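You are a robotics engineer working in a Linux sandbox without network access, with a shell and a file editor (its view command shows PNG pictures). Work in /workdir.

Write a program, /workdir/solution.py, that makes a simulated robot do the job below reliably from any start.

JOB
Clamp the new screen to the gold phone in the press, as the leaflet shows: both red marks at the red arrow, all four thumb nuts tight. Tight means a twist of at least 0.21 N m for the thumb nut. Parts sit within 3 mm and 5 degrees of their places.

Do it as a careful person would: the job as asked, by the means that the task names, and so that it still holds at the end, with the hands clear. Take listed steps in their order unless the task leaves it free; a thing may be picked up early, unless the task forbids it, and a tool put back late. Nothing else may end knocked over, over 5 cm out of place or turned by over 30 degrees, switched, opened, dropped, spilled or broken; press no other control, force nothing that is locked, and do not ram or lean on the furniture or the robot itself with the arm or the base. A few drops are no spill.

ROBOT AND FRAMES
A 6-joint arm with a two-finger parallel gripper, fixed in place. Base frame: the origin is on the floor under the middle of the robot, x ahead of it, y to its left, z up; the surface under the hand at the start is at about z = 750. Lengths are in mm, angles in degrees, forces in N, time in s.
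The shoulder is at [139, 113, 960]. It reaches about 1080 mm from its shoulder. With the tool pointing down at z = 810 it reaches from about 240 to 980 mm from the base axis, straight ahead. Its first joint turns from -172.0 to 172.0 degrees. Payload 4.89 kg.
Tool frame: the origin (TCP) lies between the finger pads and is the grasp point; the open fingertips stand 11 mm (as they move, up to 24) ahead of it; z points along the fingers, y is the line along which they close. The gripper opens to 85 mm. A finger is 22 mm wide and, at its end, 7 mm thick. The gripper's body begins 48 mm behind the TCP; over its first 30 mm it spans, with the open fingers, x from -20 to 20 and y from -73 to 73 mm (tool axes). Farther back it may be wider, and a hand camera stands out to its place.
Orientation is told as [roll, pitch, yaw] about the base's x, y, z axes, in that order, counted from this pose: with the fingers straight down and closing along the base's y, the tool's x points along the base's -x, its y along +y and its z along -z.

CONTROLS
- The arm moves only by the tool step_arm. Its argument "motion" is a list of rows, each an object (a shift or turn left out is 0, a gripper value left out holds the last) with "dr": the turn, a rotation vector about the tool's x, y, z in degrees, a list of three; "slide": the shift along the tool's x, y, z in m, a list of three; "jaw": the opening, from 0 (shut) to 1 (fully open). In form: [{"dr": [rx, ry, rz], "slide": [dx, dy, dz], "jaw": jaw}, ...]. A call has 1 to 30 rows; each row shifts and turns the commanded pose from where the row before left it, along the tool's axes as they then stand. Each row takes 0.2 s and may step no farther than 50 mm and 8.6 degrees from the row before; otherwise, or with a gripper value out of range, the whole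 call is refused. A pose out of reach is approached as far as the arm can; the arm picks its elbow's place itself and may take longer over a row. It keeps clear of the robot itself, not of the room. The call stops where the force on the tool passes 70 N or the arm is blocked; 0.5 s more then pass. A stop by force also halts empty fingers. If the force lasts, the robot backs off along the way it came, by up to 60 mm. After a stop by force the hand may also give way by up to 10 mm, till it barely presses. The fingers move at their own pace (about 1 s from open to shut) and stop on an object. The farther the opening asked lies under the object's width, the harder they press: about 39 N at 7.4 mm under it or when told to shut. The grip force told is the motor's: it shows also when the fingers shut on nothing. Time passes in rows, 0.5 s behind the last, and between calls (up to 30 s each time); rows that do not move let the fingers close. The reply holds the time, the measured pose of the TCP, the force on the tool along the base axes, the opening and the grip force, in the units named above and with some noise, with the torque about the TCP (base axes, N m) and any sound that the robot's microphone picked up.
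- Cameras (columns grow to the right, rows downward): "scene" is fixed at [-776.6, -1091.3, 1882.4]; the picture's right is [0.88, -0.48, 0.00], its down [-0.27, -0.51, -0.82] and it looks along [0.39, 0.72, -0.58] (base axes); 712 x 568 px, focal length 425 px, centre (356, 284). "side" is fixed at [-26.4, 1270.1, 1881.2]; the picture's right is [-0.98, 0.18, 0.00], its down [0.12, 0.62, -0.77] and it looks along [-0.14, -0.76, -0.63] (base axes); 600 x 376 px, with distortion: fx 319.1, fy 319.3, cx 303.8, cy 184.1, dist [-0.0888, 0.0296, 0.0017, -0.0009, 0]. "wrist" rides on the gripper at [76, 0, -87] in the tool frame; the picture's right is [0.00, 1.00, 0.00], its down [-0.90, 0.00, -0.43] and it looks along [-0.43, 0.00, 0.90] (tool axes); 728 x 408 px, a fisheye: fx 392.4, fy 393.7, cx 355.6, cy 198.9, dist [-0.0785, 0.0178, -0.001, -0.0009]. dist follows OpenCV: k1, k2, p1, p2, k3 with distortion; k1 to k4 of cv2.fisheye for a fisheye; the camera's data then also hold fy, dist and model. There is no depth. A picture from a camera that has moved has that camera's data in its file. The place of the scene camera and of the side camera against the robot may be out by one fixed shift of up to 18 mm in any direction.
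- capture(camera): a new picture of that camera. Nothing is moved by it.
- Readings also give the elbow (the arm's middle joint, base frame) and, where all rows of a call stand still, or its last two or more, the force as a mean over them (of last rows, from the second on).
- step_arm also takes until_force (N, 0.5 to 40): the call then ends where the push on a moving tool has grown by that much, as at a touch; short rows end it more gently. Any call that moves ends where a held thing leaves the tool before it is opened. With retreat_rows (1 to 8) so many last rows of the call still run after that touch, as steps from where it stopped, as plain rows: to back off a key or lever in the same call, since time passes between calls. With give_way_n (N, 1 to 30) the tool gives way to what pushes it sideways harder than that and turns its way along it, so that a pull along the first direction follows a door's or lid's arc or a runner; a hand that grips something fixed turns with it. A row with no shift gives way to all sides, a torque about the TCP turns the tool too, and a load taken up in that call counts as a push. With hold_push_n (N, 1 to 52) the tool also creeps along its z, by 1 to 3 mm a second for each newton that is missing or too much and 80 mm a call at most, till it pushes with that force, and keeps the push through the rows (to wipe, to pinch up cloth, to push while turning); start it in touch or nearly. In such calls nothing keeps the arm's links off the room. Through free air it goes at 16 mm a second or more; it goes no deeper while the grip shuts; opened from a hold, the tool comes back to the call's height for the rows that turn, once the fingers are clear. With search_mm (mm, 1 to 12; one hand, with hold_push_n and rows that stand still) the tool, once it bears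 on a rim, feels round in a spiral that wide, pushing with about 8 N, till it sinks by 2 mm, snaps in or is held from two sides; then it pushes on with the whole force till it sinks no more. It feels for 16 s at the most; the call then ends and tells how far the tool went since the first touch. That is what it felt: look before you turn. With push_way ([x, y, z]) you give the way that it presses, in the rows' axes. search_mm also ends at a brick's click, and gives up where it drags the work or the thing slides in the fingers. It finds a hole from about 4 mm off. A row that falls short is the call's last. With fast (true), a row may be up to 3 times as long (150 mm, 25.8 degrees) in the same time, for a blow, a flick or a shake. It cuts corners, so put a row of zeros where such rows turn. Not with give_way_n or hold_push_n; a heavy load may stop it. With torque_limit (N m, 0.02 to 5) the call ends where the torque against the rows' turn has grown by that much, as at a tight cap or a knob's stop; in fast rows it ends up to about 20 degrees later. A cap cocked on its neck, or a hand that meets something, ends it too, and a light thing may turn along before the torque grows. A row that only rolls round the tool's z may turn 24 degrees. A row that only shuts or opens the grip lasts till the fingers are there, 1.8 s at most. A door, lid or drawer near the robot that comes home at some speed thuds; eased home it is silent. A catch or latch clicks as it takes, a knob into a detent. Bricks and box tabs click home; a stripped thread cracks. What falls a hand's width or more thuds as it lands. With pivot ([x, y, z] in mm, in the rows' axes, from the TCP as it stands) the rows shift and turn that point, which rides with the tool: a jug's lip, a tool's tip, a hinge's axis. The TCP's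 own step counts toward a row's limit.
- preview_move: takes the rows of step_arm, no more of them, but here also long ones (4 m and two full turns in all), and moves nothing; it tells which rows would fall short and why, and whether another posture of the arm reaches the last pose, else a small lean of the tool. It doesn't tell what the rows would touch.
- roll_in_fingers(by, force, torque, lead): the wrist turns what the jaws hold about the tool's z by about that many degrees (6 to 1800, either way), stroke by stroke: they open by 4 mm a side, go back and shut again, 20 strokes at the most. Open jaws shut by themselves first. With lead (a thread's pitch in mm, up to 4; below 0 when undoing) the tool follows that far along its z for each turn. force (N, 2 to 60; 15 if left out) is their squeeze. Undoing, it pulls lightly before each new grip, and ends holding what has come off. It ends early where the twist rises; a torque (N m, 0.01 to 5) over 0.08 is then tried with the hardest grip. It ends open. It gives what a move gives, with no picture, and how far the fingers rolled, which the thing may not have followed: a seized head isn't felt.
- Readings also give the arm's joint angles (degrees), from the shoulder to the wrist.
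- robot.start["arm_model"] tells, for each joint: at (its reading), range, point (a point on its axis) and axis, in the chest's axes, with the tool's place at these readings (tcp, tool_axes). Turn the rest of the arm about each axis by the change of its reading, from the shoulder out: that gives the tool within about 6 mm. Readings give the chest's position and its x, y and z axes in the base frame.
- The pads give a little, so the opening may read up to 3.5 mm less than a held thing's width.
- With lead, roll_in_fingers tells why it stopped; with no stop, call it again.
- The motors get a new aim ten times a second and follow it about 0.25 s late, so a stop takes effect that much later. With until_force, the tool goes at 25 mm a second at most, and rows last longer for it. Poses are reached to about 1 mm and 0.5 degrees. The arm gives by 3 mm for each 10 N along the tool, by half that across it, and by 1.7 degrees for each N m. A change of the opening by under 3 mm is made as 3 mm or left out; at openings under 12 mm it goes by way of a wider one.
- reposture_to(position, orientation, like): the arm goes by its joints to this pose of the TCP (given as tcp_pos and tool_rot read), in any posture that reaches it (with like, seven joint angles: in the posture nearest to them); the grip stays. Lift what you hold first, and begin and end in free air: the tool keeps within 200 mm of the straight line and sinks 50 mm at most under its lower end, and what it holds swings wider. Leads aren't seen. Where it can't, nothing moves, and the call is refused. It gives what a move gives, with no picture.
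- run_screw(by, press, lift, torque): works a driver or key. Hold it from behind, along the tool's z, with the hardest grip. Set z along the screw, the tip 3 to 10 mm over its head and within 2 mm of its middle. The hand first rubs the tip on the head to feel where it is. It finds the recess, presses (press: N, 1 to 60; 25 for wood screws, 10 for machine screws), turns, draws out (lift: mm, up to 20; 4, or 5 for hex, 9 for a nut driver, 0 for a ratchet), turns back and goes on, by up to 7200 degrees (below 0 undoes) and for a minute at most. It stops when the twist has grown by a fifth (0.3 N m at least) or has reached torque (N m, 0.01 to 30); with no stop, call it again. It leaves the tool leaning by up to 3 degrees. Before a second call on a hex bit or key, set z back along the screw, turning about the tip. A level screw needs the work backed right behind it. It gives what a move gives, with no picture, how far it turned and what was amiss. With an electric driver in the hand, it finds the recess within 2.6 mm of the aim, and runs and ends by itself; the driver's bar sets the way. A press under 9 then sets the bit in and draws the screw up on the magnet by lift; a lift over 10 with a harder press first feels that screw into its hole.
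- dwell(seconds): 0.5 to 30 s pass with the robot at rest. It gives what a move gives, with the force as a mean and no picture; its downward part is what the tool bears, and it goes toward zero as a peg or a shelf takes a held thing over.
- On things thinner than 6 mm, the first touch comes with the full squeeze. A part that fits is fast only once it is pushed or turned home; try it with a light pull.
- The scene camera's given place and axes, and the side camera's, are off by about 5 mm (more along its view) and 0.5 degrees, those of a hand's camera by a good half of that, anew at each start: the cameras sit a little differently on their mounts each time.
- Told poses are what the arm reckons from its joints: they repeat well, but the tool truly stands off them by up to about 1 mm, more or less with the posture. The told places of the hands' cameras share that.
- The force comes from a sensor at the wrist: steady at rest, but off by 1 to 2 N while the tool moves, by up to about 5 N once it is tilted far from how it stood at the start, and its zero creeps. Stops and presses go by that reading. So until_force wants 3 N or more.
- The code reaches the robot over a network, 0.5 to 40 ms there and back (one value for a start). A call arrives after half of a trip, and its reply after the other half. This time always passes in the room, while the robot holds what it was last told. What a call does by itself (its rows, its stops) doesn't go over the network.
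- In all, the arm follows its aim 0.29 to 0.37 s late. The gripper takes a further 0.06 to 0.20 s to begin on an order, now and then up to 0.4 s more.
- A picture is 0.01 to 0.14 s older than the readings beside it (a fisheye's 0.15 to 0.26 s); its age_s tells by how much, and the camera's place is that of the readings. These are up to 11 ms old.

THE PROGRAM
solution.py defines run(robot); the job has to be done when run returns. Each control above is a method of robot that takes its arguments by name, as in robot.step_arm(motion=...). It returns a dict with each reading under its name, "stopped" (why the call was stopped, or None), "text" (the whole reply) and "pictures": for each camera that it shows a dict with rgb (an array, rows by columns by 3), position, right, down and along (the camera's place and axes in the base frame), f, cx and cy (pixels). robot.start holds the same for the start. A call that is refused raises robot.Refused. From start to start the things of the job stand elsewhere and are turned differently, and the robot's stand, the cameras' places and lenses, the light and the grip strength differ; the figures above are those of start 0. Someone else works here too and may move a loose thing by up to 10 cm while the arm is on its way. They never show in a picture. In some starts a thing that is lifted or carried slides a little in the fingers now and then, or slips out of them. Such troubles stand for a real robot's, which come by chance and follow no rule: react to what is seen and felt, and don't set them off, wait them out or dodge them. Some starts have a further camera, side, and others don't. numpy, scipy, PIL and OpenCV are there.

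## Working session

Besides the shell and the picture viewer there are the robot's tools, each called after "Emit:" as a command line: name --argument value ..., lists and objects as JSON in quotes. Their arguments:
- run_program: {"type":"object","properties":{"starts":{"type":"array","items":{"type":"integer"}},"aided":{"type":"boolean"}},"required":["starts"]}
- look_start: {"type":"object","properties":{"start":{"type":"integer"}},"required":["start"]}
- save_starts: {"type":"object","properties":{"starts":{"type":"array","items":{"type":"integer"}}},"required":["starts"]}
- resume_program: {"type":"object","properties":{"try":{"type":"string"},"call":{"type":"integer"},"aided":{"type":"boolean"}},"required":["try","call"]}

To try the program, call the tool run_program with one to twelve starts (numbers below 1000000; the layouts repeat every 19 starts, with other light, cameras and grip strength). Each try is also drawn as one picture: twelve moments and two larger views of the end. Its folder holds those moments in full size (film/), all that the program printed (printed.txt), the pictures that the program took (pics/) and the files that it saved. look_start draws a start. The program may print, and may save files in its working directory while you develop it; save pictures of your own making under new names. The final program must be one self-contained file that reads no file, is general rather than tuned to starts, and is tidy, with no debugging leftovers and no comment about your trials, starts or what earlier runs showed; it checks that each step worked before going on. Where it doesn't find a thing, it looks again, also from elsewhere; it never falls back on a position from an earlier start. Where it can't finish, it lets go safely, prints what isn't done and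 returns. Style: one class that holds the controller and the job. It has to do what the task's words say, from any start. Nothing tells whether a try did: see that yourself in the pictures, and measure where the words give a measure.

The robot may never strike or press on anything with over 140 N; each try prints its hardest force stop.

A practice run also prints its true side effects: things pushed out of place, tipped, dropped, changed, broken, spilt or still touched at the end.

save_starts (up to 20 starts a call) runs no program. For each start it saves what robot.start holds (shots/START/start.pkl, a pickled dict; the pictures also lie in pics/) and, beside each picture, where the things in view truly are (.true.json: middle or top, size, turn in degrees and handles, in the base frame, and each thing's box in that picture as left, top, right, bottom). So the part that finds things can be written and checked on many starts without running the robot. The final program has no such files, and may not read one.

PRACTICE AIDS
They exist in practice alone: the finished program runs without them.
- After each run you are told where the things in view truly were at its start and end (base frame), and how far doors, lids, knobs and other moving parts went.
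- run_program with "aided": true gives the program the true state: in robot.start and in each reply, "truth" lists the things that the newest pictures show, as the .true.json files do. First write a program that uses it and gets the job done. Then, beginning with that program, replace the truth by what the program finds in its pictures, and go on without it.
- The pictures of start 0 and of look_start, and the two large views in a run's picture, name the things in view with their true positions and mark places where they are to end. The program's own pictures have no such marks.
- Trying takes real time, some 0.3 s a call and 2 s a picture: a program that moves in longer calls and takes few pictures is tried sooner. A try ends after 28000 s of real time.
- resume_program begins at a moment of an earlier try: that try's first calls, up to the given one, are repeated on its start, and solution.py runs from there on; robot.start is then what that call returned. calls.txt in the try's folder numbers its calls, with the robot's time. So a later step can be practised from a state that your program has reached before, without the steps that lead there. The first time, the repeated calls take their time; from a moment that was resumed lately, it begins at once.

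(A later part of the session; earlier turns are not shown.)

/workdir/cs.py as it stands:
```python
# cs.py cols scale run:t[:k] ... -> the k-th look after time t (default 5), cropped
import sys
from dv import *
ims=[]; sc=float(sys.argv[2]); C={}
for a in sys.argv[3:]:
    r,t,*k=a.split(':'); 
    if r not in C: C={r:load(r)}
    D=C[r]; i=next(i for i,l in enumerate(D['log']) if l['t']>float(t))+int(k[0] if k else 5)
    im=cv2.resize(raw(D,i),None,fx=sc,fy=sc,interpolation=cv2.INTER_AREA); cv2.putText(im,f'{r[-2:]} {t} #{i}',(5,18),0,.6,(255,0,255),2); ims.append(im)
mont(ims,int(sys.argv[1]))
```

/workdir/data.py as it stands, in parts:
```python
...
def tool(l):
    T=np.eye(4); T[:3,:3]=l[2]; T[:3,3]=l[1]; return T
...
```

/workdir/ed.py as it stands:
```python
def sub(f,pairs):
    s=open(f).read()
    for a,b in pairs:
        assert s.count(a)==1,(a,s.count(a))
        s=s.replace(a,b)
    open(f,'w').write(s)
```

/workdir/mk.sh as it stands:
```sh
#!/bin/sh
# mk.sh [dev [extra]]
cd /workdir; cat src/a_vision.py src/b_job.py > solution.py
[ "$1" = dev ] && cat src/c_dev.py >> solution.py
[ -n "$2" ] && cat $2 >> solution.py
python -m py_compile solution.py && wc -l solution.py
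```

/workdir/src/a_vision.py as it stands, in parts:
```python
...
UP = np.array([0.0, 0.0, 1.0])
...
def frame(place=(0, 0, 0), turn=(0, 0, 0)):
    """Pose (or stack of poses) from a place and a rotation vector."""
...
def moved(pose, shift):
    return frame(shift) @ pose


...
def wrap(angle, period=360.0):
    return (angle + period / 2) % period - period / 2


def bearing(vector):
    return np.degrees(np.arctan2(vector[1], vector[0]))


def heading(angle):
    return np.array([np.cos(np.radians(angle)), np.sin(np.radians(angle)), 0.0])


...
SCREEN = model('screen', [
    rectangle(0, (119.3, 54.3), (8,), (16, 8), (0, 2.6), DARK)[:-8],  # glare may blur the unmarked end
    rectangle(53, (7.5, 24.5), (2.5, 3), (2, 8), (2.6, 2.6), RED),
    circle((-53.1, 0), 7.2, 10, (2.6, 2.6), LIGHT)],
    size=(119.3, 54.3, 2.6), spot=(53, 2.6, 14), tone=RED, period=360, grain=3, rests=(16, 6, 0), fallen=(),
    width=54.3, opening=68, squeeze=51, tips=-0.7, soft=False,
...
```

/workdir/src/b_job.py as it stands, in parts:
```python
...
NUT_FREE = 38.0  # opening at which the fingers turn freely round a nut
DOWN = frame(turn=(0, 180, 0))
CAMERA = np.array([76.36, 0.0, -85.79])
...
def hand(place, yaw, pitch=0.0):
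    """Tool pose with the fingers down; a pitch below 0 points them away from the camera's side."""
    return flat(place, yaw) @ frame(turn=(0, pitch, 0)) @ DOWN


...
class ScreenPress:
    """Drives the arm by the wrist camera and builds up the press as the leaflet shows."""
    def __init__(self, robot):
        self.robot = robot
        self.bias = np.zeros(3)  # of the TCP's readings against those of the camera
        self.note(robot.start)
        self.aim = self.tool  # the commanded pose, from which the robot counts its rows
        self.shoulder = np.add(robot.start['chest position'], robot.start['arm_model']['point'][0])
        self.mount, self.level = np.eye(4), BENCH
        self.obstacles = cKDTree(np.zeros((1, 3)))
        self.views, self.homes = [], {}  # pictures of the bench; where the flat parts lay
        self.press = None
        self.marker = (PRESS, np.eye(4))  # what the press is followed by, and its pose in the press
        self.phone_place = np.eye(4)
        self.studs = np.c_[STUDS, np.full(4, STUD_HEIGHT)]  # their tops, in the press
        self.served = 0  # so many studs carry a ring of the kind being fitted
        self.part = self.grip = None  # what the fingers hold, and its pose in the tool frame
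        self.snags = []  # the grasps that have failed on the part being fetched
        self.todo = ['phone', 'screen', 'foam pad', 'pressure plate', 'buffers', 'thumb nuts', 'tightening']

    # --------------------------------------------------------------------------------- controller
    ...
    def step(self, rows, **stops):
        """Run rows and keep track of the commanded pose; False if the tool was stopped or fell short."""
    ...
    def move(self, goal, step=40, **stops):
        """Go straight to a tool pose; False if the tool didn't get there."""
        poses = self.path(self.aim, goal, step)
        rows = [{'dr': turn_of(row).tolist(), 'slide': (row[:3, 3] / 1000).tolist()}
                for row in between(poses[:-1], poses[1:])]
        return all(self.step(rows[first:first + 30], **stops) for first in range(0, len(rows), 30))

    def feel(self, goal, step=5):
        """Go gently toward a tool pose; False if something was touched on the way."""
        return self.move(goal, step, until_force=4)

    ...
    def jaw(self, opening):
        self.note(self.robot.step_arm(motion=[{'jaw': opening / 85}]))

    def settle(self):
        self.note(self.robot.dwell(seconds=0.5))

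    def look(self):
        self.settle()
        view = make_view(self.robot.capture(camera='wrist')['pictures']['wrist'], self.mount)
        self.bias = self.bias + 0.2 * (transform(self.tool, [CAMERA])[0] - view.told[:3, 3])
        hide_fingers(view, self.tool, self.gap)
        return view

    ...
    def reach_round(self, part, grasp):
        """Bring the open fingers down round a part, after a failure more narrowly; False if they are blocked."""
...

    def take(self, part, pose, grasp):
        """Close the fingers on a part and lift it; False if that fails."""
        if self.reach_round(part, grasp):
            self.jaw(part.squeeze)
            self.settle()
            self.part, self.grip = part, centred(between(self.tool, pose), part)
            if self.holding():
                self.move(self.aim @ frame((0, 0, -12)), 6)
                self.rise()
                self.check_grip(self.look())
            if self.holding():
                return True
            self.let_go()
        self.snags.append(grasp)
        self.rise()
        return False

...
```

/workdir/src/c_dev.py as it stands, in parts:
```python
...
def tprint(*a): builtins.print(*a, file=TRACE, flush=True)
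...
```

```bash
cd /workdir && for s in 4 8; do echo == $s; awk '/DROP/{f=1} f' runs/066_start$s/trace.txt | grep -E 'feel|check_grip|approach_flat' | head -27 | sed -e 's/^ *//' -e 's/grip \[.*TRUE/TRUE/' -e 's/view[0-9]* T<.*//' | cut -c1-150; done; python cs.py 2 1 066_start4:164:4 066_start8:236:4 066_start0:165:4 066_start9:270:4
```

```text
== 4
check_grip  -> False gap 50.9 f0 TRUE[[542.0, -113.0] z[756.0, 772.0] y6 t14] #28
approach_flat  -> (P<540.9 -113.7 761.8 y5.5 t14.7> 
feel (T<540.8 -114.0 774.2 y5.5 t0.5>) -> True T<540.6 -114.3 774.1 y5.4 t0.7> F[-0.5, -0.3, 0.5]
check_grip  -> False gap 50.9 f0 TRUE[[542.0, -114.0] z[756.0, 771.0] y5 t14] #34
approach_flat  -> (P<540.7 -114.6 761.9 y5.3 t14.4> 
feel (T<516.8 -117.2 772.3 y5.3 t0.3>) -> False T<517.0 -117.5 774.4 y5.4 t0.3> F[-0.7, 0.4, 1.7]
approach_flat  -> (P<540.4 -115.1 762.8 y6.2 t16.2> 
feel (T<532.3 -116.4 772.4 y6.2 t0.8>) -> False T<531.9 -116.2 774.6 y6.1 t0.7> F[-0.8, 0.7, 2.9]
check_grip  -> False gap 51.1 f0 TRUE[[543.0, -117.0] z[756.0, 770.0] y5 t13] #39
approach_flat  -> (P<541.5 -118.1 761.6 y5.1 t13.2> 
feel (T<581.3 -114.8 772.8 y5.1 t0.2>) -> False T<581.2 -114.7 774.5 y4.8 t0.3> F[-0.4, 1.0, 2.0]
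check_grip  -> False gap 51.6 f0 TRUE[[543.0, -120.0] z[756.0, 770.0] y3 t12] #42
approach_flat  -> (P<542.1 -120.8 761.2 y2.6 t12.9> 
feel (T<534.3 -125.1 778.0 y2.7 t12.9>) -> False T<534.4 -125.8 781.6 y2.4 t12.7> F[0.3, 0.3, 3.0]
approach_flat  -> (P<542.5 -118.1 761.2 y1.8 t12.8> 
feel (T<502.5 -119.7 772.3 y1.8 t0.1>) -> False T<502.9 -120.0 784.1 y2.1 t0.3> F[0.3, -1.1, 2.4]
approach_flat  -> (P<543.1 -118.1 761.1 y1.9 t11.7> 
feel (T<559.3 -121.1 777.9 y1.8 t11.7>) -> False T<558.5 -124.0 790.8 y1.9 t11.3> F[-0.3, -0.2, 3.4]
approach_flat  -> (P<542.2 -118.4 762.0 y2.3 t14.4> 
feel (T<589.9 -116.8 773.5 y2.3 t1.1>) -> False T<589.5 -116.7 774.6 y2.2 t1.1> F[-0.1, -0.1, 1.2]
approach_flat  -> (P<542.9 -120.3 760.9 y0.3 t11.4> 
feel (T<510.9 -123.9 777.7 y0.3 t11.4>) -> False T<510.4 -124.8 781.0 y-0.0 t11.3> F[-0.2, 0.0, 2.3]
approach_flat  -> (P<542.5 -117.0 761.4 y-0.9 t13.3> 
feel (T<590.4 -121.8 778.4 y-0.9 t13.3>) -> False T<590.1 -122.5 782.1 y-0.7 t13.4> F[-0.7, 0.0, 1.9]
approach_flat  -> (P<542.5 -115.7 761.4 y-0.3 t12.6> 
feel (T<550.5 -116.1 772.7 y-0.3 t0.1>) -> False T<550.8 -116.2 784.3 y-0.4 t0.1> F[-1.1, 1.3, 2.8]
approach_flat  -> (P<542.6 -116.0 761.3 y-0.4 t13.0> 
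== 8
check_grip  -> False gap 50.7 f0 TRUE[[506.0, -69.0] z[756.0, 770.0] y6 t12] #40
approach_flat  -> (P<505.4 -70.8 761.5 y6.2 t11.3> 
feel (T<505.4 -70.6 775.5 y6.2 t0.1>) -> False T<505.9 -71.8 783.1 y6.0 t0.2> F[-0.7, -0.8, 5.1]
approach_flat  -> (P<505.7 -70.5 761.3 y6.0 t11.6> 
feel (T<529.6 -67.8 773.0 y6.0 t0.1>) -> False T<529.2 -67.9 773.8 y6.0 t0.3> F[0.1, 0.4, 1.5]
check_grip  -> False gap 51.3 f0 TRUE[[506.0, -67.0] z[756.0, 769.0] y6 t12] #48
approach_flat  -> (P<504.8 -68.2 761.2 y6.1 t12.3> 
feel (T<512.7 -67.1 772.7 y6.1 t0.3>) -> False T<512.5 -66.4 783.6 y6.3 t0.1> F[-0.5, 0.0, 3.2]
approach_flat  -> (P<504.8 -68.1 761.5 y6.2 t12.1> 
feel (T<472.9 -71.3 773.0 y6.2 t0.2>) -> False T<473.5 -72.2 773.8 y5.9 t0.3> F[0.2, 0.1, 0.6]
check_grip  -> False gap 50.7 f0 TRUE[[505.0, -65.0] z[756.0, 769.0] y5 t11] #53
approach_flat  -> (P<503.6 -66.3 761.5 y4.7 t11.3> 
feel (T<543.1 -59.6 778.6 y4.7 t11.3>) -> False T<543.1 -58.3 780.4 y4.8 t11.4> F[0.2, 0.6, 1.3]
check_grip  -> False gap 50.7 f0 TRUE[[505.0, -67.0] z[756.0, 769.0] y5 t12] #56
approach_flat  -> (P<503.9 -68.1 761.4 y5.4 t11.4> 
feel (T<487.9 -69.4 773.2 y5.4 t0.1>) -> False T<487.9 -69.5 783.8 y5.3 t0.2> F[-0.1, -0.5, 2.0]
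approach_flat  -> (P<504.0 -67.9 760.7 y5.3 t11.5> 
feel (T<511.6 -63.7 777.6 y5.3 t11.5>) -> False T<512.0 -63.9 780.4 y5.5 t11.7> F[-0.3, 0.5, 1.5]
check_grip  -> False gap 50.7 f0 TRUE[[504.0, -68.0] z[756.0, 769.0] y6 t11] #61
approach_flat  -> (P<503.5 -69.2 761.2 y5.7 t11.2> 
feel (T<543.2 -65.0 773.3 y5.7 t0.2>) -> False T<543.7 -65.0 773.9 y5.4 t0.3> F[0.3, -0.2, 0.9]
approach_flat  -> (P<503.7 -68.7 760.6 y6.8 t10.9> 
feel (T<455.5 -71.1 777.2 y6.8 t10.9>) -> False T<455.4 -70.9 779.8 y7.1 t10.7> F[0.0, 0.0, 2.2]
approach_flat  -> (P<504.1 -72.0 760.9 y9.8 t10.9> 
feel (T<551.4 -63.6 773.2 y9.8 t0.1>) -> True T<551.5 -63.4 773.5 y9.7 t0.3> F[-0.1, -0.2, 2.6]
check_grip  -> False gap 51.6 f0 TRUE[[505.0, -70.0] z[756.0, 769.0] y12 t11] #68
approach_flat  -> (P<504.4 -71.4 761.1 y12.0 t11.4> 
```

View /workdir/v/a.png

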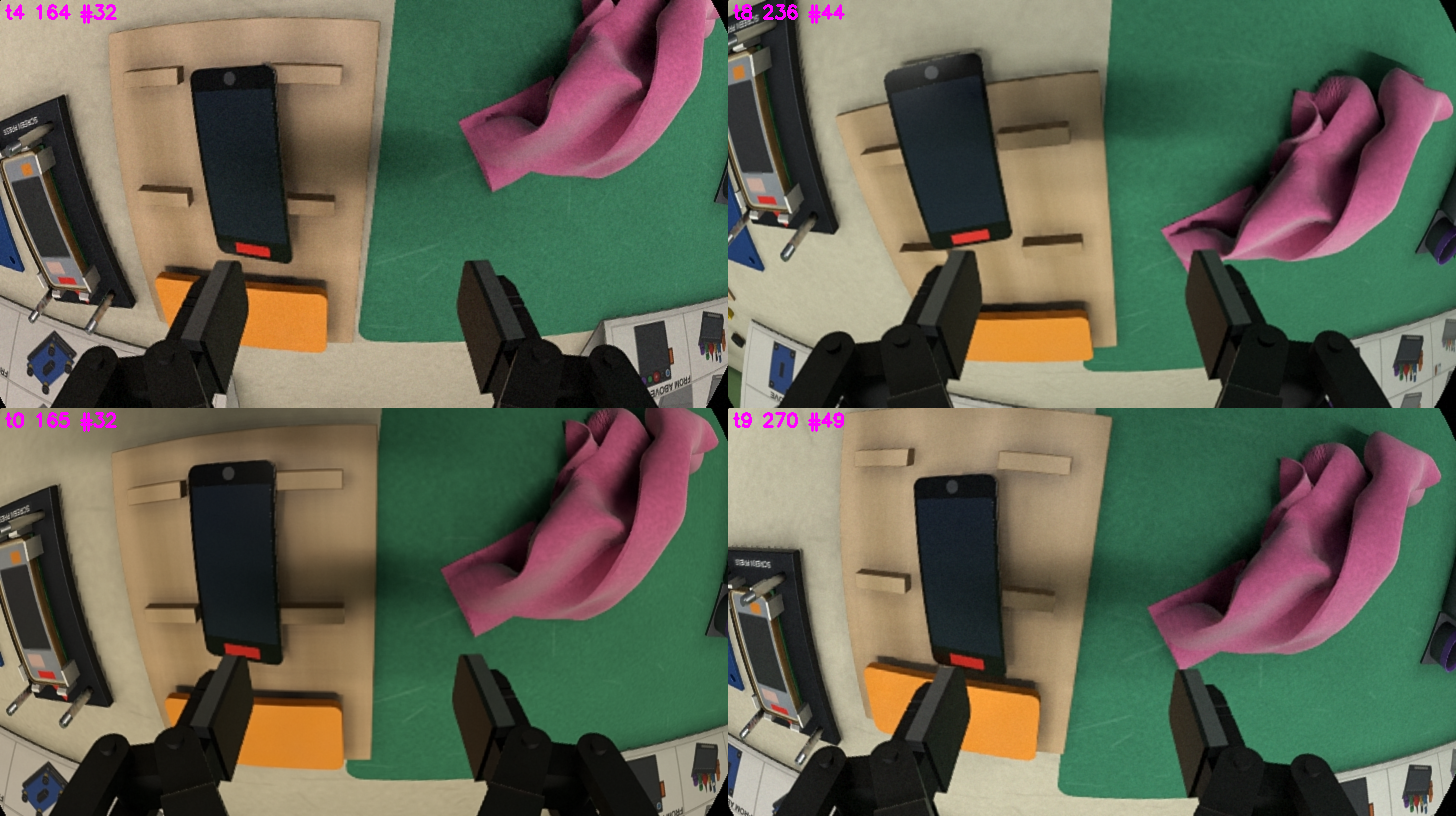

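```bash
cd /workdir && cat mkst.py | cut -c1-260; ls mkres.py && cat mkres.py | cut -c1-220 | head -30; awk '$0 ~ / 1[6-9][0-9]\.[0-9]| 20[0-9]\.[0-9]/' runs/066_start4/calls.txt | cut -c1-130 | head -50
```

```text
# mkst.py try:call:PART ... -> x_st.py : resume harness with the state rebuilt from a try's own pictures
import sys,json,os
from dv import *
def pics(run):
    d=f'runs/{run}'; files=sorted(glob.glob(d+'/pics/*_wrist.png'),key=lambda f:int(os.path.basename(f).split('_')[0]))[1:]
    calls=[int(l.split()[0]) for l in open(d+'/calls.txt') if 'capture' in l]
    return dict(zip(calls[len(calls)-len(files):],files))
def pic(f):
    p=json.load(open(f[:-4]+'.json')); p['rgb']=cv2.imread(f)[...,::-1].copy(); return p
def tool_of(v):
    R=np.array([[0,1,0],[-.9026,0,-.4305],[-.4305,0,.9026]]).T
    cam=frame(CAMERA); cam[:3,:3]=R; return v.told@np.linalg.inv(cam)
def view(f,gap,mount=np.eye(4)):
    v=make_view(pic(f),mount); hide_fingers(v,tool_of(v),gap); return v
def state(run):
    c=f'v/state_{run}.pkl'
    if os.path.exists(c): return pickle.load(open(c,'rb'))
    F=list(pics(run).values()); z=[pic(f)['position'][2] for f in F[:30]]
    n=next(i for i,h in enumerate(z) if h<1100)
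    near,far,around=[view(f,0) for f in F[n-12:n-9]],[view(f,0) for f in F[n-9:n]],[view(f,85) for f in F[n:n+5]]
    fit=calibrate(near+far[::4]+around,750.); level=fit.pose[2,3]
    views=[variant(v,pose=v.told@fit.mount) for v in near+far]
    homes={}
    for part in (PHONE,SCREEN,PAD,PLATE):
        best=max(((p,s) for v in views for p,s in detect(part,v,level+part.rests[0])[:1]),key=lambda x:x[1]); homes[part.name]=best[0].round(4).tolist()
    S=dict(mount=fit.mount.tolist(),press=fit.pose.tolist(),level=float(level),homes=homes,cloud=tall_things(views[3:],level).round().astype(int).tolist())
    pickle.dump(S,open(c,'wb')); return S
if __name__=='__main__':
    r,p=sys.argv[1].split(':'); S=dict(state(r),part=p); print({k:np.array(v)[:3,3].round() for k,v in S['homes'].items()},np.array(S['press'])[:3,3])
    open('x_st.py','w').write('''
S = %r
def build(self):
    self.mount, self.press, self.level = np.array(S['mount']), np.array(S['press']), S['level']
    self.homes = {k: np.array(v) for k, v in S['homes'].items()}; self.avoid(np.array(S['cloud'], float))
    self.settle(); self.aim = self.tool; part = globals()[S['part']]
    self.marker = (PAD, frame((0, 0, PAD.seat))) if part is PLATE else (BASE, np.eye(4))
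    self.views = [self.look()]
    tprint('RESULT', show(self.fit_flat(part)))
ScreenPress.build = build
''' % S)
mkres.py
# mkres.py run:start:time:PART ... -> x_res.py (resume harness for flat parts)
import sys
from dv import *
S={}
for a in sys.argv[1:]:
    r,s,t,p=a.split(':'); D=load(f'{r}_start{s}'); L=min(D['log'],key=lambda l:abs(l['t']-float(t)))
    S[tuple(L['tool'][:3,3].round().tolist())]=dict(part=p,mount=D['mount'].tolist(),press=L['press'].tolist(),bias=np.asarray(D['bias']).tolist(),level=float(D['level']),homes={k:v.tolist() for k,v in D['homes'].items()
open('x_res.py','w').write('''
STATES = %r
def build(self):
    S = STATES[min(STATES, key=lambda k: length(self.tool[:3, 3] - k))]
    self.mount, self.press, self.bias, self.level = np.array(S['mount']), np.array(S['press']), np.array(S['bias']), S['level']
    self.homes = {k: np.array(v) for k, v in S['homes'].items()}; self.avoid(np.array(S['cloud']))
    self.settle(); self.aim = self.tool; part = globals()[S['part']]
    self.marker = (PAD, frame((0, 0, PAD.seat))) if part is PLATE else (BASE, np.eye(4))
    _fetch = self.fetch; first = [(self.place_of(part), self.look())]
    def fetch(p, hints):
        h = hints or list(first); first.clear(); return _fetch(p, h)
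    self.fetch = fetch
    tprint('RESULT', show(self.fit_flat(part)))
ScreenPress.build = build
''' % S)
102 160.1 s step_arm
103 161.1 s dwell
104 161.1 s capture
105 162.6 s step_arm
106 163.6 s dwell
107 164.9 s step_arm
108 165.8 s step_arm
109 166.8 s dwell
110 166.8 s capture
111 168.1 s step_arm
112 169.0 s step_arm
113 170.0 s step_arm
114 171.0 s dwell
115 171.0 s capture
116 172.1 s step_arm
117 173.1 s dwell
118 173.1 s capture
119 174.8 s step_arm
120 176.0 s step_arm
121 177.0 s dwell
122 177.0 s capture
123 180.0 s step_arm
124 181.0 s dwell
125 181.0 s capture
126 183.0 s step_arm
127 184.0 s dwell
128 184.0 s capture
129 187.9 s step_arm
130 190.7 s step_arm
131 192.0 s step_arm
132 193.0 s dwell
133 194.2 s step_arm
134 195.5 s step_arm
135 196.5 s dwell
136 196.5 s capture
137 197.8 s step_arm
138 198.7 s step_arm
139 200.2 s step_arm
140 201.5 s step_arm
141 202.5 s dwell
142 202.5 s capture
143 204.7 s step_arm
144 205.7 s dwell
145 205.7 s capture
146 209.9 s step_arm
```

```bash
cd /workdir && cat > x_g.py <<'E'

def scr(self):
    t = [t for t in self.reply['truth'] if t['name'] == 'new screen'][0]
    return t
def st(self, tag):
    t = scr(self); r = self.reply
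    tprint('   ', tag, 'z%.1f' % self.tool[2, 3], 'F', r['wrist_force'], 'gap', self.gap, r['grasp_force'], t['centre'][:2], t['foot_top_z'], 't', t['tilt'])
VARIANTS = [  # opening over width, back-off, squeeze, dwell, lift step
    (7, 0, 51, 6), (7, 2, 51, 6), (7, 1, 51, 1), (7, 2, 47, 6), (7, 0, 47, 1), (7, 1, 40, 2), (7, -2, 40, 2), (7, 3, 49, 2)]
def build(self):
    self.settle(); self.aim = self.tool; self.look()
    for extra, back, squeeze, pace in VARIANTS:
        t = scr(self); yaw = wrap(t['yaw'] + 90)
        tprint('VARIANT', extra, back, squeeze, pace)
        self.jaw(54.3 + extra)
        grasp = hand((*t['centre'][:2], 772), yaw)
        self.move(moved(grasp, 20 * UP)); self.feel(grasp); st(self, 'down')
        self.move(moved(self.aim, back * UP)); st(self, 'back')
        self.jaw(squeeze); self.settle(); st(self, 'shut')
        z = self.aim
        self.move(moved(self.aim, 3 * UP), pace); st(self, 'up3')
        self.move(moved(self.aim, 12 * UP), pace); st(self, 'up15')
        self.move(moved(z, 2 * UP), 3); self.jaw(62); self.move(moved(self.aim, 25 * UP)); st(self, 'end')
ScreenPress.build = build
ScreenPress.withdraw = lambda self: None
ScreenPress.feel = lambda self, goal, step=5: self.move(goal, step, until_force=4)
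E
./mk.sh dev x_g.py
```

```text
1520 solution.py
```

Emit:
resume_program --try "066_start4" --call 128 --aided true

```text
start 4: the program ran to its end; ended at 310 s after 91 calls; force stops 2, the hardest at 70 N; side effects: none; picture: runs/067_start4/film.png
truly, at the start (base frame, mm): press base middle [593.0, -291.0, 781.0], turned -81.0 degrees; gold phone body middle [525.0, -168.0, 770.0], turned -89.0 degrees; new screen middle [524.0, -78.0, 767.0], turned -89.0 degrees; orange foam pad middle [650.0, -121.0, 770.0], turned 1.0 degrees; blue pressure plate middle [584.0, -433.0, 764.0], turned -90.0 degrees; yellow buffer middle [374.0, -451.0, 756.0], turned -44.0 degrees; yellow buffer middle [382.0, -295.0, 756.0], turned 141.0 degrees; yellow buffer middle [406.0, -357.0, 756.0], turned -171.0 degrees; yellow buffer middle [453.0, -370.0, 756.0], turned 124.0 degrees; thumb nut middle [461.0, -541.0, 763.0], turned -23.0 degrees; thumb nut middle [501.0, -590.0, 763.0], turned -90.0 degrees; thumb nut middle [611.0, -612.0, 763.0], turned 90.0 degrees; thumb nut middle [770.0, -605.0, 757.0], turned -175.0 degrees; ribbed plywood board middle [572.0, -122.0, 758.0], turned -89.0 degrees; pink cloth middle [445.0, 108.0, 772.0], its own corners [[403.0, 208.0, 751.0], [405.0, 122.0, 751.0], [507.0, 8.0, 751.0], [511.0, 138.0, 751.0]], 24% lying open
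truly, at the end (base frame, mm): press base middle [593.0, -291.0, 781.0], turned -81.0 degrees; gold phone body middle [593.0, -292.0, 770.0], turned -80.0 degrees; new screen middle [547.0, -139.0, 762.0], turned -88.0 degrees; orange foam pad middle [652.0, -136.0, 770.0], turned 2.0 degrees; blue pressure plate middle [584.0, -433.0, 764.0], turned -90.0 degrees; yellow buffer middle [382.0, -295.0, 756.0], turned 141.0 degrees; yellow buffer middle [453.0, -370.0, 756.0], turned 124.0 degrees; thumb nut middle [461.0, -541.0, 763.0], turned -23.0 degrees; thumb nut middle [501.0, -590.0, 763.0], turned -90.0 degrees; thumb nut middle [611.0, -612.0, 763.0], turned 90.0 degrees; thumb nut middle [770.0, -605.0, 757.0], turned -175.0 degrees; ribbed plywood board middle [574.0, -139.0, 758.0], turned -88.0 degrees; pink cloth middle [445.0, 108.0, 772.0], its own corners [[403.0, 208.0, 751.0], [405.0, 122.0, 751.0], [507.0, 8.0, 751.0], [511.0, 138.0, 751.0]], 24% lying open; press leaflet middle [827.0, -358.0, 883.0], turned -92.0 degrees; plywood peg board middle [529.0, -563.0, 755.0], turned -90.0 degrees
Not done: phone, screen, foam pad, pressure plate, buffers, thumb nuts, tightening.
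END t=310 real=113 cpu=1 mem=108
```

```bash
cd /workdir && grep -E '^VARIANT|^    (down|back|shut|up3|up15|end)' runs/067_start4/trace.txt | sed -e 's/\.0\([],]\)/\1/g' | cut -c1-120
```

```text
VARIANT 7 0 51 6
    down z774.2 F [-1.2, 0, 1.3] gap 61.9 0.0 [542, -113] [756, 771] t 14
    back z774.3 F [-0.9, 0, 1.5] gap 61.9 0.0 [542, -113] [756, 771] t 14
    shut z778.7 F [-0.1, -0.2, 2.4] gap 50.9 1.0 [542, -113] [756, 771] t 14
    up3 z780.8 F [-0.5, -0.2, 1.2] gap 50.9 0.0 [543, -114] [756, 771] t 13
    up15 z793.6 F [-0.4, -0.2, 0.7] gap 50.9 0.0 [543, -114] [756, 771] t 13
    end z801.8 F [-0.6, 0.1, 0.3] gap 61.6 0.1 [543, -114] [756, 771] t 13
VARIANT 7 2 51 6
    down z784.3 F [0.2, 0.5, 2.3] gap 61.6 0.7 [543, -114] [756, 771] t 13
    back z786.4 F [-0.2, 1, 1] gap 61.6 0.1 [543, -114] [756, 771] t 13
    shut z786.4 F [-0.5, 1.1, 1.2] gap 50.9 0.1 [543, -115] [756, 771] t 13
    up3 z789.3 F [-1, 0.7, 0.2] gap 50.9 0.0 [543, -115] [756, 771] t 13
    up15 z800.8 F [-1.4, -0.7, -1.2] gap 50.9 0.0 [543, -115] [756, 771] t 13
    end z813.7 F [-0.2, -0.9, -0.6] gap 61.6 0.1 [543, -115] [756, 771] t 13
VARIANT 7 1 51 1
    down z774.6 F [-0.9, 0.7, 1.6] gap 61.9 0.8 [543, -115] [756, 770] t 13
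    back z775.3 F [-0.6, 0.7, 1.2] gap 61.6 0.0 [543, -115] [756, 771] t 13
    shut z779.1 F [-0.1, -0.7, 1.6] gap 50.4 1.2 [544, -117] [756, 770] t 12
    up3 z780.8 F [-0.6, 0.1, 0.5] gap 49.9 0.1 [543, -117] [756, 770] t 12
    up15 z792.6 F [-1.1, -0.3, 0.6] gap 49.9 0.0 [543, -117] [756, 770] t 12
    end z802.9 F [-1.3, -0.3, 0.6] gap 61.9 0.0 [543, -118] [756, 770] t 12
VARIANT 7 2 47 6
    down z774.2 F [-1.2, 0.4, 1.4] gap 61.9 0.1 [543, -118] [756, 770] t 12
    back z776.2 F [-1.1, -0.3, 0.3] gap 61.9 0.0 [543, -118] [756, 770] t 12
    shut z780.3 F [-0.7, 0.7, 2.1] gap 47.2 0.1 [544, -120] [756, 769] t 11
    up3 z782.1 F [-1, 0.4, 0.1] gap 46.8 0.1 [544, -120] [756, 769] t 11
    up15 z794.1 F [-1.2, 0.1, 0.4] gap 46.8 0.0 [544, -121] [756, 769] t 11
    end z804.3 F [-0.6, -0.1, 0.3] gap 61.9 0.1 [544, -121] [756, 769] t 11
VARIANT 7 0 47 1
    down z774.2 F [-0.3, 0, 1.7] gap 61.9 0.0 [544, -121] [756, 769] t 11
    back z774.2 F [-0.4, -0.6, 2] gap 61.9 0.0 [544, -121] [756, 769] t 11
    shut z779.4 F [-0.7, 4.8, 14.6] gap 48.4 15.4 [544, -121] [756, 771] t 14
    up3 z780.3 F [-0.4, 1, 2.4] gap 47.5 0.1 [544, -125] [756, 769] t 11
    up15 z791.4 F [-0.3, -0.3, -0.1] gap 47.2 0.1 [544, -125] [756, 769] t 11
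    end z800.9 F [-0.5, 0.6, 0] gap 62.4 0.1 [545, -125] [756, 769] t 11
VARIANT 7 1 40 2
    down z774.5 F [-1.7, 0.4, 1.1] gap 62.4 0.0 [545, -125] [756, 769] t 11
    back z775.4 F [-1.3, -0.2, 0] gap 62.4 0.1 [545, -125] [756, 769] t 11
    shut z785.1 F [-0.5, -0.6, 0.9] gap 40.0 0.1 [545, -128] [756, 769] t 11
    up3 z787.6 F [-0.9, -0.2, 0.5] gap 40.0 0.1 [545, -128] [756, 769] t 11
    up15 z799.4 F [-0.2, -0.3, 0.3] gap 40.0 0.1 [545, -128] [756, 769] t 11
    end z802.1 F [-0.4, -0.5, 0.1] gap 61.9 0.1 [546, -131] [756, 769] t 11
VARIANT 7 -2 40 2
    down z774.2 F [-0.2, 0.1, 1.2] gap 61.9 0.7 [546, -131] [756, 769] t 11
    back z774.2 F [-1.6, 0.3, 6.2] gap 61.9 0.9 [546, -131] [756, 769] t 11
    shut z781.7 F [-0.9, -0.5, 6.1] gap 42.0 1.1 [547, -137] [756, 769] t 11
    up3 z782.6 F [-0.4, 0.3, 1.5] gap 40.8 0.6 [547, -137] [756, 769] t 11
    up15 z794.6 F [-0.8, -0.8, 0.5] gap 40.8 0.0 [547, -137] [756, 769] t 11
    end z800.4 F [-0.9, -0.2, 0.3] gap 62.4 0.1 [546, -137] [756, 769] t 11
VARIANT 7 3 49 2
    down z774.3 F [-0.2, 0.3, 2] gap 62.4 0.0 [546, -137] [756, 769] t 11
    back z777.4 F [0.1, -0.5, -0.1] gap 62.4 0.1 [546, -137] [756, 769] t 11
    shut z779.7 F [-0.5, 0.1, 1.6] gap 49.2 0.4 [547, -138] [756, 770] t 12
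    up3 z781.6 F [-1, -0.2, 0.5] gap 49.2 0.0 [547, -138] [756, 770] t 12
    up15 z793.6 F [-0.1, 0.3, 0.3] gap 48.8 0.0 [547, -139] [756, 769] t 11
    end z804.9 F [-0.2, 0.2, 0.7] gap 61.9 0.1 [547, -139] [756, 769] t 11
```

```bash
cd /workdir && cat > x_g.py <<'E'

def scr(self):
    t = [t for t in self.reply['truth'] if t['name'] == 'new screen'][0]
    return t
def st(self, tag):
    t = scr(self); r = self.reply
    tprint('   ', tag, 'z%.1f' % self.tool[2, 3], 'F', r['wrist_force'], 'gap', self.gap, r['grasp_force'], t['centre'][:2], t['foot_top_z'], 't', t['tilt'], (r['stopped'] or '')[:80])
def two(self):
    self.move(moved(self.aim, 2.5 * UP)); self.jaw(56.5); st(self, 'mid'); self.feel(moved(self.aim, -4 * UP), 1); st(self, 'mid'); self.jaw(51)
def moving(self, up, n=5):
    self.step([{'jaw': 51 / 85, 'slide': [0, 0, -up / n / 1000]}] * n + [{'slide': [0, 0, 0.00005]}] * 3)
def held(self):
    self.step([{'jaw': 51 / 85, 'slide': [0, 0, 0]}] * 6, hold_push_n=4); self.aim = self.tool
def ramp(self):
    self.step([{'jaw': g / 85, 'slide': [0, 0, -0.0003]} for g in (58, 58, 58, 55, 55, 55, 51, 51, 51)])
VARIANTS = [('moving1.5', lambda s: moving(s, 1.5)), ('held', held), ('two', two), ('moving0', lambda s: moving(s, 0.1)), ('ramp', ramp), ('moving-1', lambda s: moving(s, -1))]
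def build(self):
    self.settle(); self.aim = self.tool; self.look()
    for name, f in VARIANTS:
        t = scr(self); yaw = wrap(t['yaw'] + 90)
        tprint('VARIANT', name)
        self.jaw(54.3 + 7)
        grasp = hand((*t['centre'][:2], 772), yaw) @ frame((4, 0, 0))
        self.move(moved(grasp, 20 * UP)); self.feel(grasp); st(self, 'down')
        z = self.aim
        f(self); st(self, 'shut'); self.settle(); st(self, 'shut')
        self.move(moved(self.aim, 15 * UP), 3); st(self, 'up15')
        self.move(moved(z, 3 * UP), 3); self.jaw(62); self.move(moved(self.aim, 25 * UP)); st(self, 'end')
ScreenPress.build = build
ScreenPress.withdraw = lambda self: None
ScreenPress.feel = lambda self, goal, step=5: self.move(goal, step, until_force=4)
E
./mk.sh dev x_g.py
```

```text
1525 solution.py
```

Emit:
resume_program --try "066_start4" --call 128 --aided true

```text
start 4: the program ran to its end; ended at 264 s after 60 calls; force stops 0; side effects: none; picture: runs/068_start4/film.png
truly, at the start (base frame, mm): press base middle [593.0, -291.0, 781.0], turned -81.0 degrees; gold phone body middle [525.0, -168.0, 770.0], turned -89.0 degrees; new screen middle [524.0, -78.0, 767.0], turned -89.0 degrees; orange foam pad middle [650.0, -121.0, 770.0], turned 1.0 degrees; blue pressure plate middle [584.0, -433.0, 764.0], turned -90.0 degrees; yellow buffer middle [374.0, -451.0, 756.0], turned -44.0 degrees; yellow buffer middle [382.0, -295.0, 756.0], turned 141.0 degrees; yellow buffer middle [406.0, -357.0, 756.0], turned -171.0 degrees; yellow buffer middle [453.0, -370.0, 756.0], turned 124.0 degrees; thumb nut middle [461.0, -541.0, 763.0], turned -23.0 degrees; thumb nut middle [501.0, -590.0, 763.0], turned -90.0 degrees; thumb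 nut middle [611.0, -612.0, 763.0], turned 90.0 degrees; thumb nut middle [770.0, -605.0, 757.0], turned -175.0 degrees; ribbed plywood board middle [572.0, -122.0, 758.0], turned -89.0 degrees; pink cloth middle [445.0, 108.0, 772.0], its own corners [[403.0, 208.0, 751.0], [405.0, 122.0, 751.0], [507.0, 8.0, 751.0], [511.0, 138.0, 751.0]], 24% lying open
truly, at the end (base frame, mm): press base middle [593.0, -291.0, 781.0], turned -81.0 degrees; gold phone body middle [593.0, -292.0, 770.0], turned -80.0 degrees; new screen middle [545.0, -124.0, 762.0], turned -89.0 degrees; orange foam pad middle [653.0, -122.0, 770.0], turned 1.0 degrees; blue pressure plate middle [584.0, -433.0, 764.0], turned -90.0 degrees; yellow buffer middle [382.0, -295.0, 756.0], turned 141.0 degrees; thumb nut middle [461.0, -541.0, 763.0], turned -23.0 degrees; thumb nut middle [501.0, -590.0, 763.0], turned -90.0 degrees; thumb nut middle [611.0, -612.0, 763.0], turned 90.0 degrees; thumb nut middle [770.0, -605.0, 757.0], turned -175.0 degrees; ribbed plywood board middle [575.0, -124.0, 758.0], turned -89.0 degrees; pink cloth middle [445.0, 108.0, 772.0], its own corners [[403.0, 208.0, 751.0], [405.0, 122.0, 751.0], [507.0, 8.0, 751.0], [511.0, 138.0, 751.0]], 24% lying open; press leaflet middle [827.0, -358.0, 883.0], turned -92.0 degrees; plywood peg board middle [529.0, -563.0, 755.0], turned -90.0 degrees
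Not done: phone, screen, foam pad, pressure plate, buffers, thumb nuts, tightening.
END t=264 real=72 cpu=1 mem=108
```

```bash
cd /workdir && grep -E '^VARIANT|^    (down|mid|back|shut|up3|up15|end)' runs/068_start4/trace.txt | sed -e 's/\.0\([],]\)/\1/g' | cut -c1-160
```

```text
VARIANT moving1.5
    down z774.3 F [-1, 1, 1.7] gap 61.6 0.0 [542, -113] [756, 771] t 14 stopped in row 4: the force on the tool changed by as much as was asked; the com
    shut z779.6 F [-1, 1.3, 4.1] gap 48.4 3.9 [543, -114] [756, 772] t 15 stopped in row 8: the held thing left the tool; the commanded pose is now the me
    shut z779.6 F [-0.8, 0.8, 4] gap 48.0 3.6 [543, -114] [756, 773] t 15 
    up15 z785.0 F [-0.3, 0.3, 0.5] gap 50.9 0.0 [543, -115] [756, 771] t 13 stopped in row 4: the held thing left the tool; the commanded pose is now the me
    end z801.8 F [-0.6, -0.1, 0.6] gap 61.9 0.0 [543, -115] [756, 771] t 13 
VARIANT held
    down z774.1 F [-0.3, 0.8, 1.6] gap 61.9 0.1 [543, -115] [756, 771] t 13 stopped in row 4: the force on the tool changed by as much as was asked; the com
    shut z778.6 F [0.1, -1.2, 2] gap 51.6 1.7 [543, -115] [756, 771] t 13 stopped in row 6: the held thing left the tool; the commanded pose is now the me
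    shut z778.6 F [0, -1.4, 2.5] gap 51.6 1.5 [543, -115] [756, 771] t 13 
    up15 z793.1 F [0.1, -0.2, 1.2] gap 51.1 0.1 [543, -115] [756, 770] t 13 
    end z801.6 F [-0.1, -0.1, 0.4] gap 62.4 0.0 [543, -115] [756, 770] t 13 
VARIANT two
    down z774.0 F [-0.1, 0.1, 2] gap 62.4 0.0 [543, -115] [756, 770] t 13 stopped in row 4: the force on the tool changed by as much as was asked; the com
    mid z776.1 F [-0.3, -0.7, 0.3] gap 56.4 0.1 [543, -115] [756, 770] t 13 
    mid z775.7 F [-0.5, 0.2, 1.6] gap 56.4 0.0 [543, -116] [756, 770] t 13 stopped in row 5: the force on the tool changed by as much as was asked; the com
    shut z778.6 F [-3.2, 1.2, 9] gap 50.4 8.2 [544, -115] [756, 772] t 15 
    shut z778.7 F [-2.1, 0.9, 8.5] gap 50.4 8.2 [544, -115] [756, 772] t 15 
    up15 z785.7 F [-0.7, -0.3, 0.8] gap 51.6 0.1 [544, -118] [756, 770] t 12 stopped in row 5: the held thing left the tool; the commanded pose is now the me
    end z801.3 F [-1.1, -0.5, -0.1] gap 62.4 0.0 [544, -118] [756, 770] t 12 
VARIANT moving0
    down z774.1 F [-0.8, 0.6, 1.8] gap 62.4 0.0 [544, -118] [756, 770] t 12 stopped in row 4: the force on the tool changed by as much as was asked; the com
    shut z780.4 F [-2.1, 2.8, 11] gap 44.9 9.2 [545, -121] [756, 772] t 14 stopped in row 7: the held thing left the tool; the commanded pose is now the me
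    shut z778.4 F [-1.7, -0.5, 6.1] gap 51.1 1.1 [545, -121] [756, 769] t 11 
    up15 z791.6 F [-0.6, -0.3, 0.4] gap 50.9 0.1 [545, -121] [756, 769] t 11 
    end z800.3 F [-0.9, 0.4, 0] gap 61.6 0.0 [545, -121] [756, 769] t 11 
VARIANT ramp
    down z774.3 F [-0.3, -0.4, 1.8] gap 61.6 0.1 [545, -121] [756, 769] t 11 stopped in row 4: the force on the tool changed by as much as was asked; the com
    shut z779.3 F [-0.2, 1.5, 2] gap 51.1 0.0 [545, -123] [756, 769] t 11 stopped in row 9: the held thing left the tool; the commanded pose is now the me
    shut z779.4 F [0, 1.3, 1.6] gap 50.9 0.0 [545, -123] [756, 769] t 11 
    up15 z793.7 F [-0.5, 0.3, 0] gap 50.9 0.0 [545, -123] [756, 769] t 11 
    end z802.1 F [-0.9, -0.2, 0.6] gap 61.9 0.0 [545, -123] [756, 769] t 11 
VARIANT moving-1
    down z774.4 F [-0.2, 0.1, 0.8] gap 61.9 0.1 [545, -123] [756, 769] t 11 stopped in row 4: the force on the tool changed by as much as was asked; the com
    shut z778.8 F [-1.5, 2.3, 9.6] gap 49.6 5.8 [545, -123] [756, 771] t 13 stopped in row 8: the held thing left the tool; the commanded pose is now the me
    shut z778.8 F [-1.1, 2.1, 8.4] gap 49.6 6.2 [545, -123] [756, 771] t 13 
    up15 z784.9 F [-0.1, -0.4, 0] gap 50.9 0.1 [545, -124] [756, 769] t 11 stopped in row 5: the held thing left the tool; the commanded pose is now the me
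    end z802.7 F [-0.6, -0.1, 0.5] gap 61.9 0.1 [545, -124] [756, 769] t 11 
```

```bash
cd /workdir && cat > e3.py <<'E'
from ed import sub
sub('src/b_job.py',[
("""    def take(self, part, pose, grasp):
        \"\"\"Close the fingers on a part and lift it; False if that fails.\"\"\"
        if self.reach_round(part, grasp):
""","""    def slide_up(self, pose):
        \"\"\"Slide a screen that has one long edge on the ground onto what bears the other edge; its new pose.\"\"\"
        self.slides += 1
        self.move(moved(self.aim, UP))
        start = self.tool
        self.feel(moved(self.aim, 33 * np.sign(pose[2, 1]) * heading(bearing(pose[:, 1]))))
        return moved(pose, (self.tool - start)[:3, 3] + 20 * abs(pose[2, 1]) * UP)

    def take(self, part, pose, grasp):
        \"\"\"Close the fingers on a part and lift it; False if that fails.\"\"\"
        if self.reach_round(part, grasp):
            if part is SCREEN and self.snags and abs(pose[2, 1]) > 0.09 and self.slides < MOST_SLIDES:
                pose = self.slide_up(pose)
"""),
("""        self.snags = []  # the grasps that have failed on the part being fetched
""","""        self.snags = []  # the grasps that have failed on the part being fetched
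        self.slides = 0  # how often the screen has been slid along
"""),
("""DOWN = frame(turn""","""MOST_SLIDES = 4  # sliding the screen may shift what it lies on
DOWN = frame(turn"""),
])
E
python e3.py; for c in 0:165 4:164 5:711 8:236 9:270; do s=${c%:*}; t=${c#*:}; awk -v t=$t '$2>t+1 && $4=="capture"{print FILENAME,$0; exit}' runs/066_start$s/calls.txt; done; python mkres.py 066:0:167.5:SCREEN 066:4:166.8:SCREEN 066:5:713.6:SCREEN 066:8:238.4:SCREEN 066:9:272.7:SCREEN && ./mk.sh dev x_res.py
```

```text
runs/066_start0/calls.txt 111 167.6 s capture
runs/066_start4/calls.txt 110 166.8 s capture
runs/066_start5/calls.txt 482 714.4 s capture
runs/066_start8/calls.txt 164 237.5 s capture
runs/066_start9/calls.txt 193 273.0 s capture
1520 solution.py
```

Emit:
resume_program --try "066_start4" --call 110 --aided true

```text
start 4: the program ran to its end; ended at 263 s after 80 calls; force stops 0; side effects: none; picture: runs/069_start4/film.png
truly, at the start (base frame, mm): press base middle [593.0, -291.0, 781.0], turned -81.0 degrees; gold phone body middle [525.0, -168.0, 770.0], turned -89.0 degrees; new screen middle [524.0, -78.0, 767.0], turned -89.0 degrees; orange foam pad middle [650.0, -121.0, 770.0], turned 1.0 degrees; blue pressure plate middle [584.0, -433.0, 764.0], turned -90.0 degrees; yellow buffer middle [374.0, -451.0, 756.0], turned -44.0 degrees; yellow buffer middle [382.0, -295.0, 756.0], turned 141.0 degrees; yellow buffer middle [406.0, -357.0, 756.0], turned -171.0 degrees; yellow buffer middle [453.0, -370.0, 756.0], turned 124.0 degrees; thumb nut middle [461.0, -541.0, 763.0], turned -23.0 degrees; thumb nut middle [501.0, -590.0, 763.0], turned -90.0 degrees; thumb nut middle [611.0, -612.0, 763.0], turned 90.0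 degrees; thumb nut middle [770.0, -605.0, 757.0], turned -175.0 degrees; ribbed plywood board middle [572.0, -122.0, 758.0], turned -89.0 degrees; pink cloth middle [445.0, 108.0, 772.0], its own corners [[403.0, 208.0, 751.0], [405.0, 122.0, 751.0], [507.0, 8.0, 751.0], [511.0, 138.0, 751.0]], 24% lying open
truly, at the end (base frame, mm): press base middle [593.0, -291.0, 781.0], turned -81.0 degrees; gold phone body middle [593.0, -291.0, 770.0], turned -80.0 degrees; new screen middle [593.0, -291.0, 774.0], turned -80.0 degrees; orange foam pad middle [650.0, -120.0, 770.0], turned 1.0 degrees; blue pressure plate middle [584.0, -433.0, 764.0], turned -90.0 degrees; yellow buffer middle [374.0, -451.0, 756.0], turned -44.0 degrees; yellow buffer middle [382.0, -295.0, 756.0], turned 141.0 degrees; yellow buffer middle [406.0, -357.0, 756.0], turned -171.0 degrees; yellow buffer middle [453.0, -370.0, 756.0], turned 124.0 degrees; thumb nut middle [461.0, -541.0, 763.0], turned -23.0 degrees; thumb nut middle [501.0, -590.0, 763.0], turned -90.0 degrees; thumb nut middle [611.0, -612.0, 763.0], turned 90.0 degrees; thumb nut middle [770.0, -605.0, 757.0], turned -175.0 degrees; ribbed plywood board middle [572.0, -122.0, 758.0], turned -89.0 degrees; press leaflet middle [827.0, -358.0, 883.0], turned -92.0 degrees; plywood peg board middle [529.0, -563.0, 755.0], turned -90.0 degrees
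Not done: phone, screen, foam pad, pressure plate, buffers, thumb nuts, tightening.
END t=263 real=95 cpu=16 mem=160
```

Emit:
resume_program --try "066_start8" --call 164 --aided true

```text
start 8: the program ran to its end; ended at 699 s after 283 calls; force stops 0; side effects: none; picture: runs/070_start8/film.png
truly, at the start (base frame, mm): press base middle [479.0, -233.0, 781.0], turned -90.0 degrees; gold phone body middle [540.0, -105.0, 770.0], turned -82.0 degrees; new screen middle [528.0, -16.0, 767.0], turned -82.0 degrees; orange foam pad middle [658.0, -43.0, 770.0], turned 8.0 degrees; blue pressure plate middle [549.0, -369.0, 764.0], turned -95.0 degrees; yellow buffer middle [419.0, -357.0, 756.0], turned 50.0 degrees; yellow buffer middle [759.0, -509.0, 756.0], turned 100.0 degrees; yellow buffer middle [429.0, -455.0, 756.0], turned 84.0 degrees; yellow buffer middle [372.0, -406.0, 756.0], turned 95.0 degrees; thumb nut middle [531.0, -543.0, 763.0], turned -87.0 degrees; thumb nut middle [588.0, -539.0, 763.0], turned -87.0 degrees; thumb nut middle [688.0, -493.0, 763.0], turned -129.0 degrees; thumb nut middle [837.0, -552.0, 757.0], turned -83.0 degrees; sim reader middle [561.0, -641.0, 765.0], turned -92.0 degrees; plywood peg board middle [614.0, -511.0, 755.0], turned -87.0 degrees
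truly, at the end (base frame, mm): press base middle [479.0, -233.0, 781.0], turned -90.0 degrees; gold phone body middle [480.0, -233.0, 770.0], turned -90.0 degrees; new screen middle [490.0, -88.0, 766.0], turned -140.0 degrees; orange foam pad middle [658.0, -43.0, 770.0], turned 8.0 degrees; blue pressure plate middle [549.0, -369.0, 764.0], turned -95.0 degrees; yellow buffer middle [419.0, -357.0, 756.0], turned 50.0 degrees; yellow buffer middle [759.0, -509.0, 756.0], turned 100.0 degrees; yellow buffer middle [429.0, -455.0, 756.0], turned 84.0 degrees; yellow buffer middle [372.0, -406.0, 756.0], turned 95.0 degrees; thumb nut middle [531.0, -543.0, 763.0], turned -87.0 degrees; thumb nut middle [588.0, -539.0, 763.0], turned -87.0 degrees; thumb nut middle [688.0, -493.0, 763.0], turned -129.0 degrees; thumb nut middle [837.0, -552.0, 757.0], turned -83.0 degrees; ribbed plywood board middle [581.0, -54.0, 758.0], turned -82.0 degrees; plywood peg board middle [614.0, -511.0, 755.0], turned -87.0 degrees; pink cloth middle [495.0, 158.0, 772.0], its own corners [[453.0, 258.0, 751.0], [455.0, 172.0, 751.0], [557.0, 58.0, 751.0], [561.0, 188.0, 751.0]], 24% lying open
Stopped: no screen could be found and taken up.
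Not done: phone, screen, foam pad, pressure plate, buffers, thumb nuts, tightening.
END t=699 real=496 cpu=142 mem=377
```

```bash
cd /workdir && for r in 069_start4 070_start8; do echo == $r; grep -E 'feel|check_grip|RESULT|take |put_aside|Error' runs/$r/trace.txt | sed -e 's/^ *//' -e 's/grip \[.*TRUE/TRUE/' -e 's/\.0\([],]\)/\1/g' | head -24 | cut -c1-150; done
```

```text
== 069_start4
feel (T<540.9 -113.9 774.9 y5.4 t0.0>) -> True T<540.9 -113.9 774.7 y5.5 t0.1> F[0.3, -0.4, 1.1]
take  -> False 
feel (T<517.3 -117.6 772.2 y5.3 t0.3>) -> False T<517.3 -117.3 774.4 y5.2 t0.4> F[-0.5, 0.8, 2]
feel (T<514.2 -84.4 775.4 y5.2 t0.4>) -> True T<514.7 -84.9 775.9 y5.2 t0.5> F[-0.1, -1.8, 1.9]
check_grip  -> False gap 50.9 f0 TRUE[[542, -86] z[766, 769] y0 t0] #6
take  -> False 
feel (T<541.5 -87.1 782.1 y0.2 t0.0>) -> True T<541.5 -87.4 782.1 y0.1 t0.2> F[-1.1, 0.3, 1.3]
check_grip  -> True gap 54.4 f18 TRUE[[541, -86] z[841, 844] y0 t0] #10
take  -> True 
check_grip  -> True gap 54.4 f18 TRUE[[575, -185] z[851, 854] y9 t0] #11
check_grip  -> True gap 54.4 f18 TRUE[[593, -291] z[786, 789] y10 t0] #12
RESULT P<-0.9 0.1 22.5 y0.0 t0.0>
== 070_start8
feel (T<505.5 -70.6 775.1 y6.2 t0.1>) -> False T<505.9 -70.6 781.8 y6.1 t0.0> F[0.1, -0.2, 1.4]
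take  -> False 
feel (T<530.1 -68.0 772.5 y6.0 t0.7>) -> False T<530.2 -67.7 773.7 y6.1 t0.5> F[-0.3, 0.4, 0.8]
feel (T<533.6 -100.6 774.8 y6.1 t0.6>) -> True T<533.6 -100.1 774.9 y6.1 t0.6> F[-0.9, 1.4, 2.3]
check_grip  -> False gap 51.6 f0 TRUE[[500, -90] z[754, 780] y-7 t16] #6
take  -> False 
feel (T<499.1 -91.6 775.1 y-6.2 t4.0>) -> False T<498.4 -91.5 783.2 y-6.3 t4.0> F[-1.1, 1.3, 2.6]
take  -> False 
feel (T<522.5 -93.5 777.3 y-6.2 t3.9>) -> False T<522.3 -93.4 784.4 y-6.3 t4.0> F[-0.3, 0.9, 2]
take  -> False 
feel (T<546.8 -96.2 777.8 y-6.5 t3.5>) -> True T<546.6 -96.8 777.7 y-6.3 t3.6> F[0.5, 0.3, 0.8]
feel (T<542.3 -129.3 778.8 y-6.3 t3.6>) -> True T<542.8 -128.8 779.0 y-6.3 t3.6> F[0, 0.7, 0.3]
take  -> False 
```

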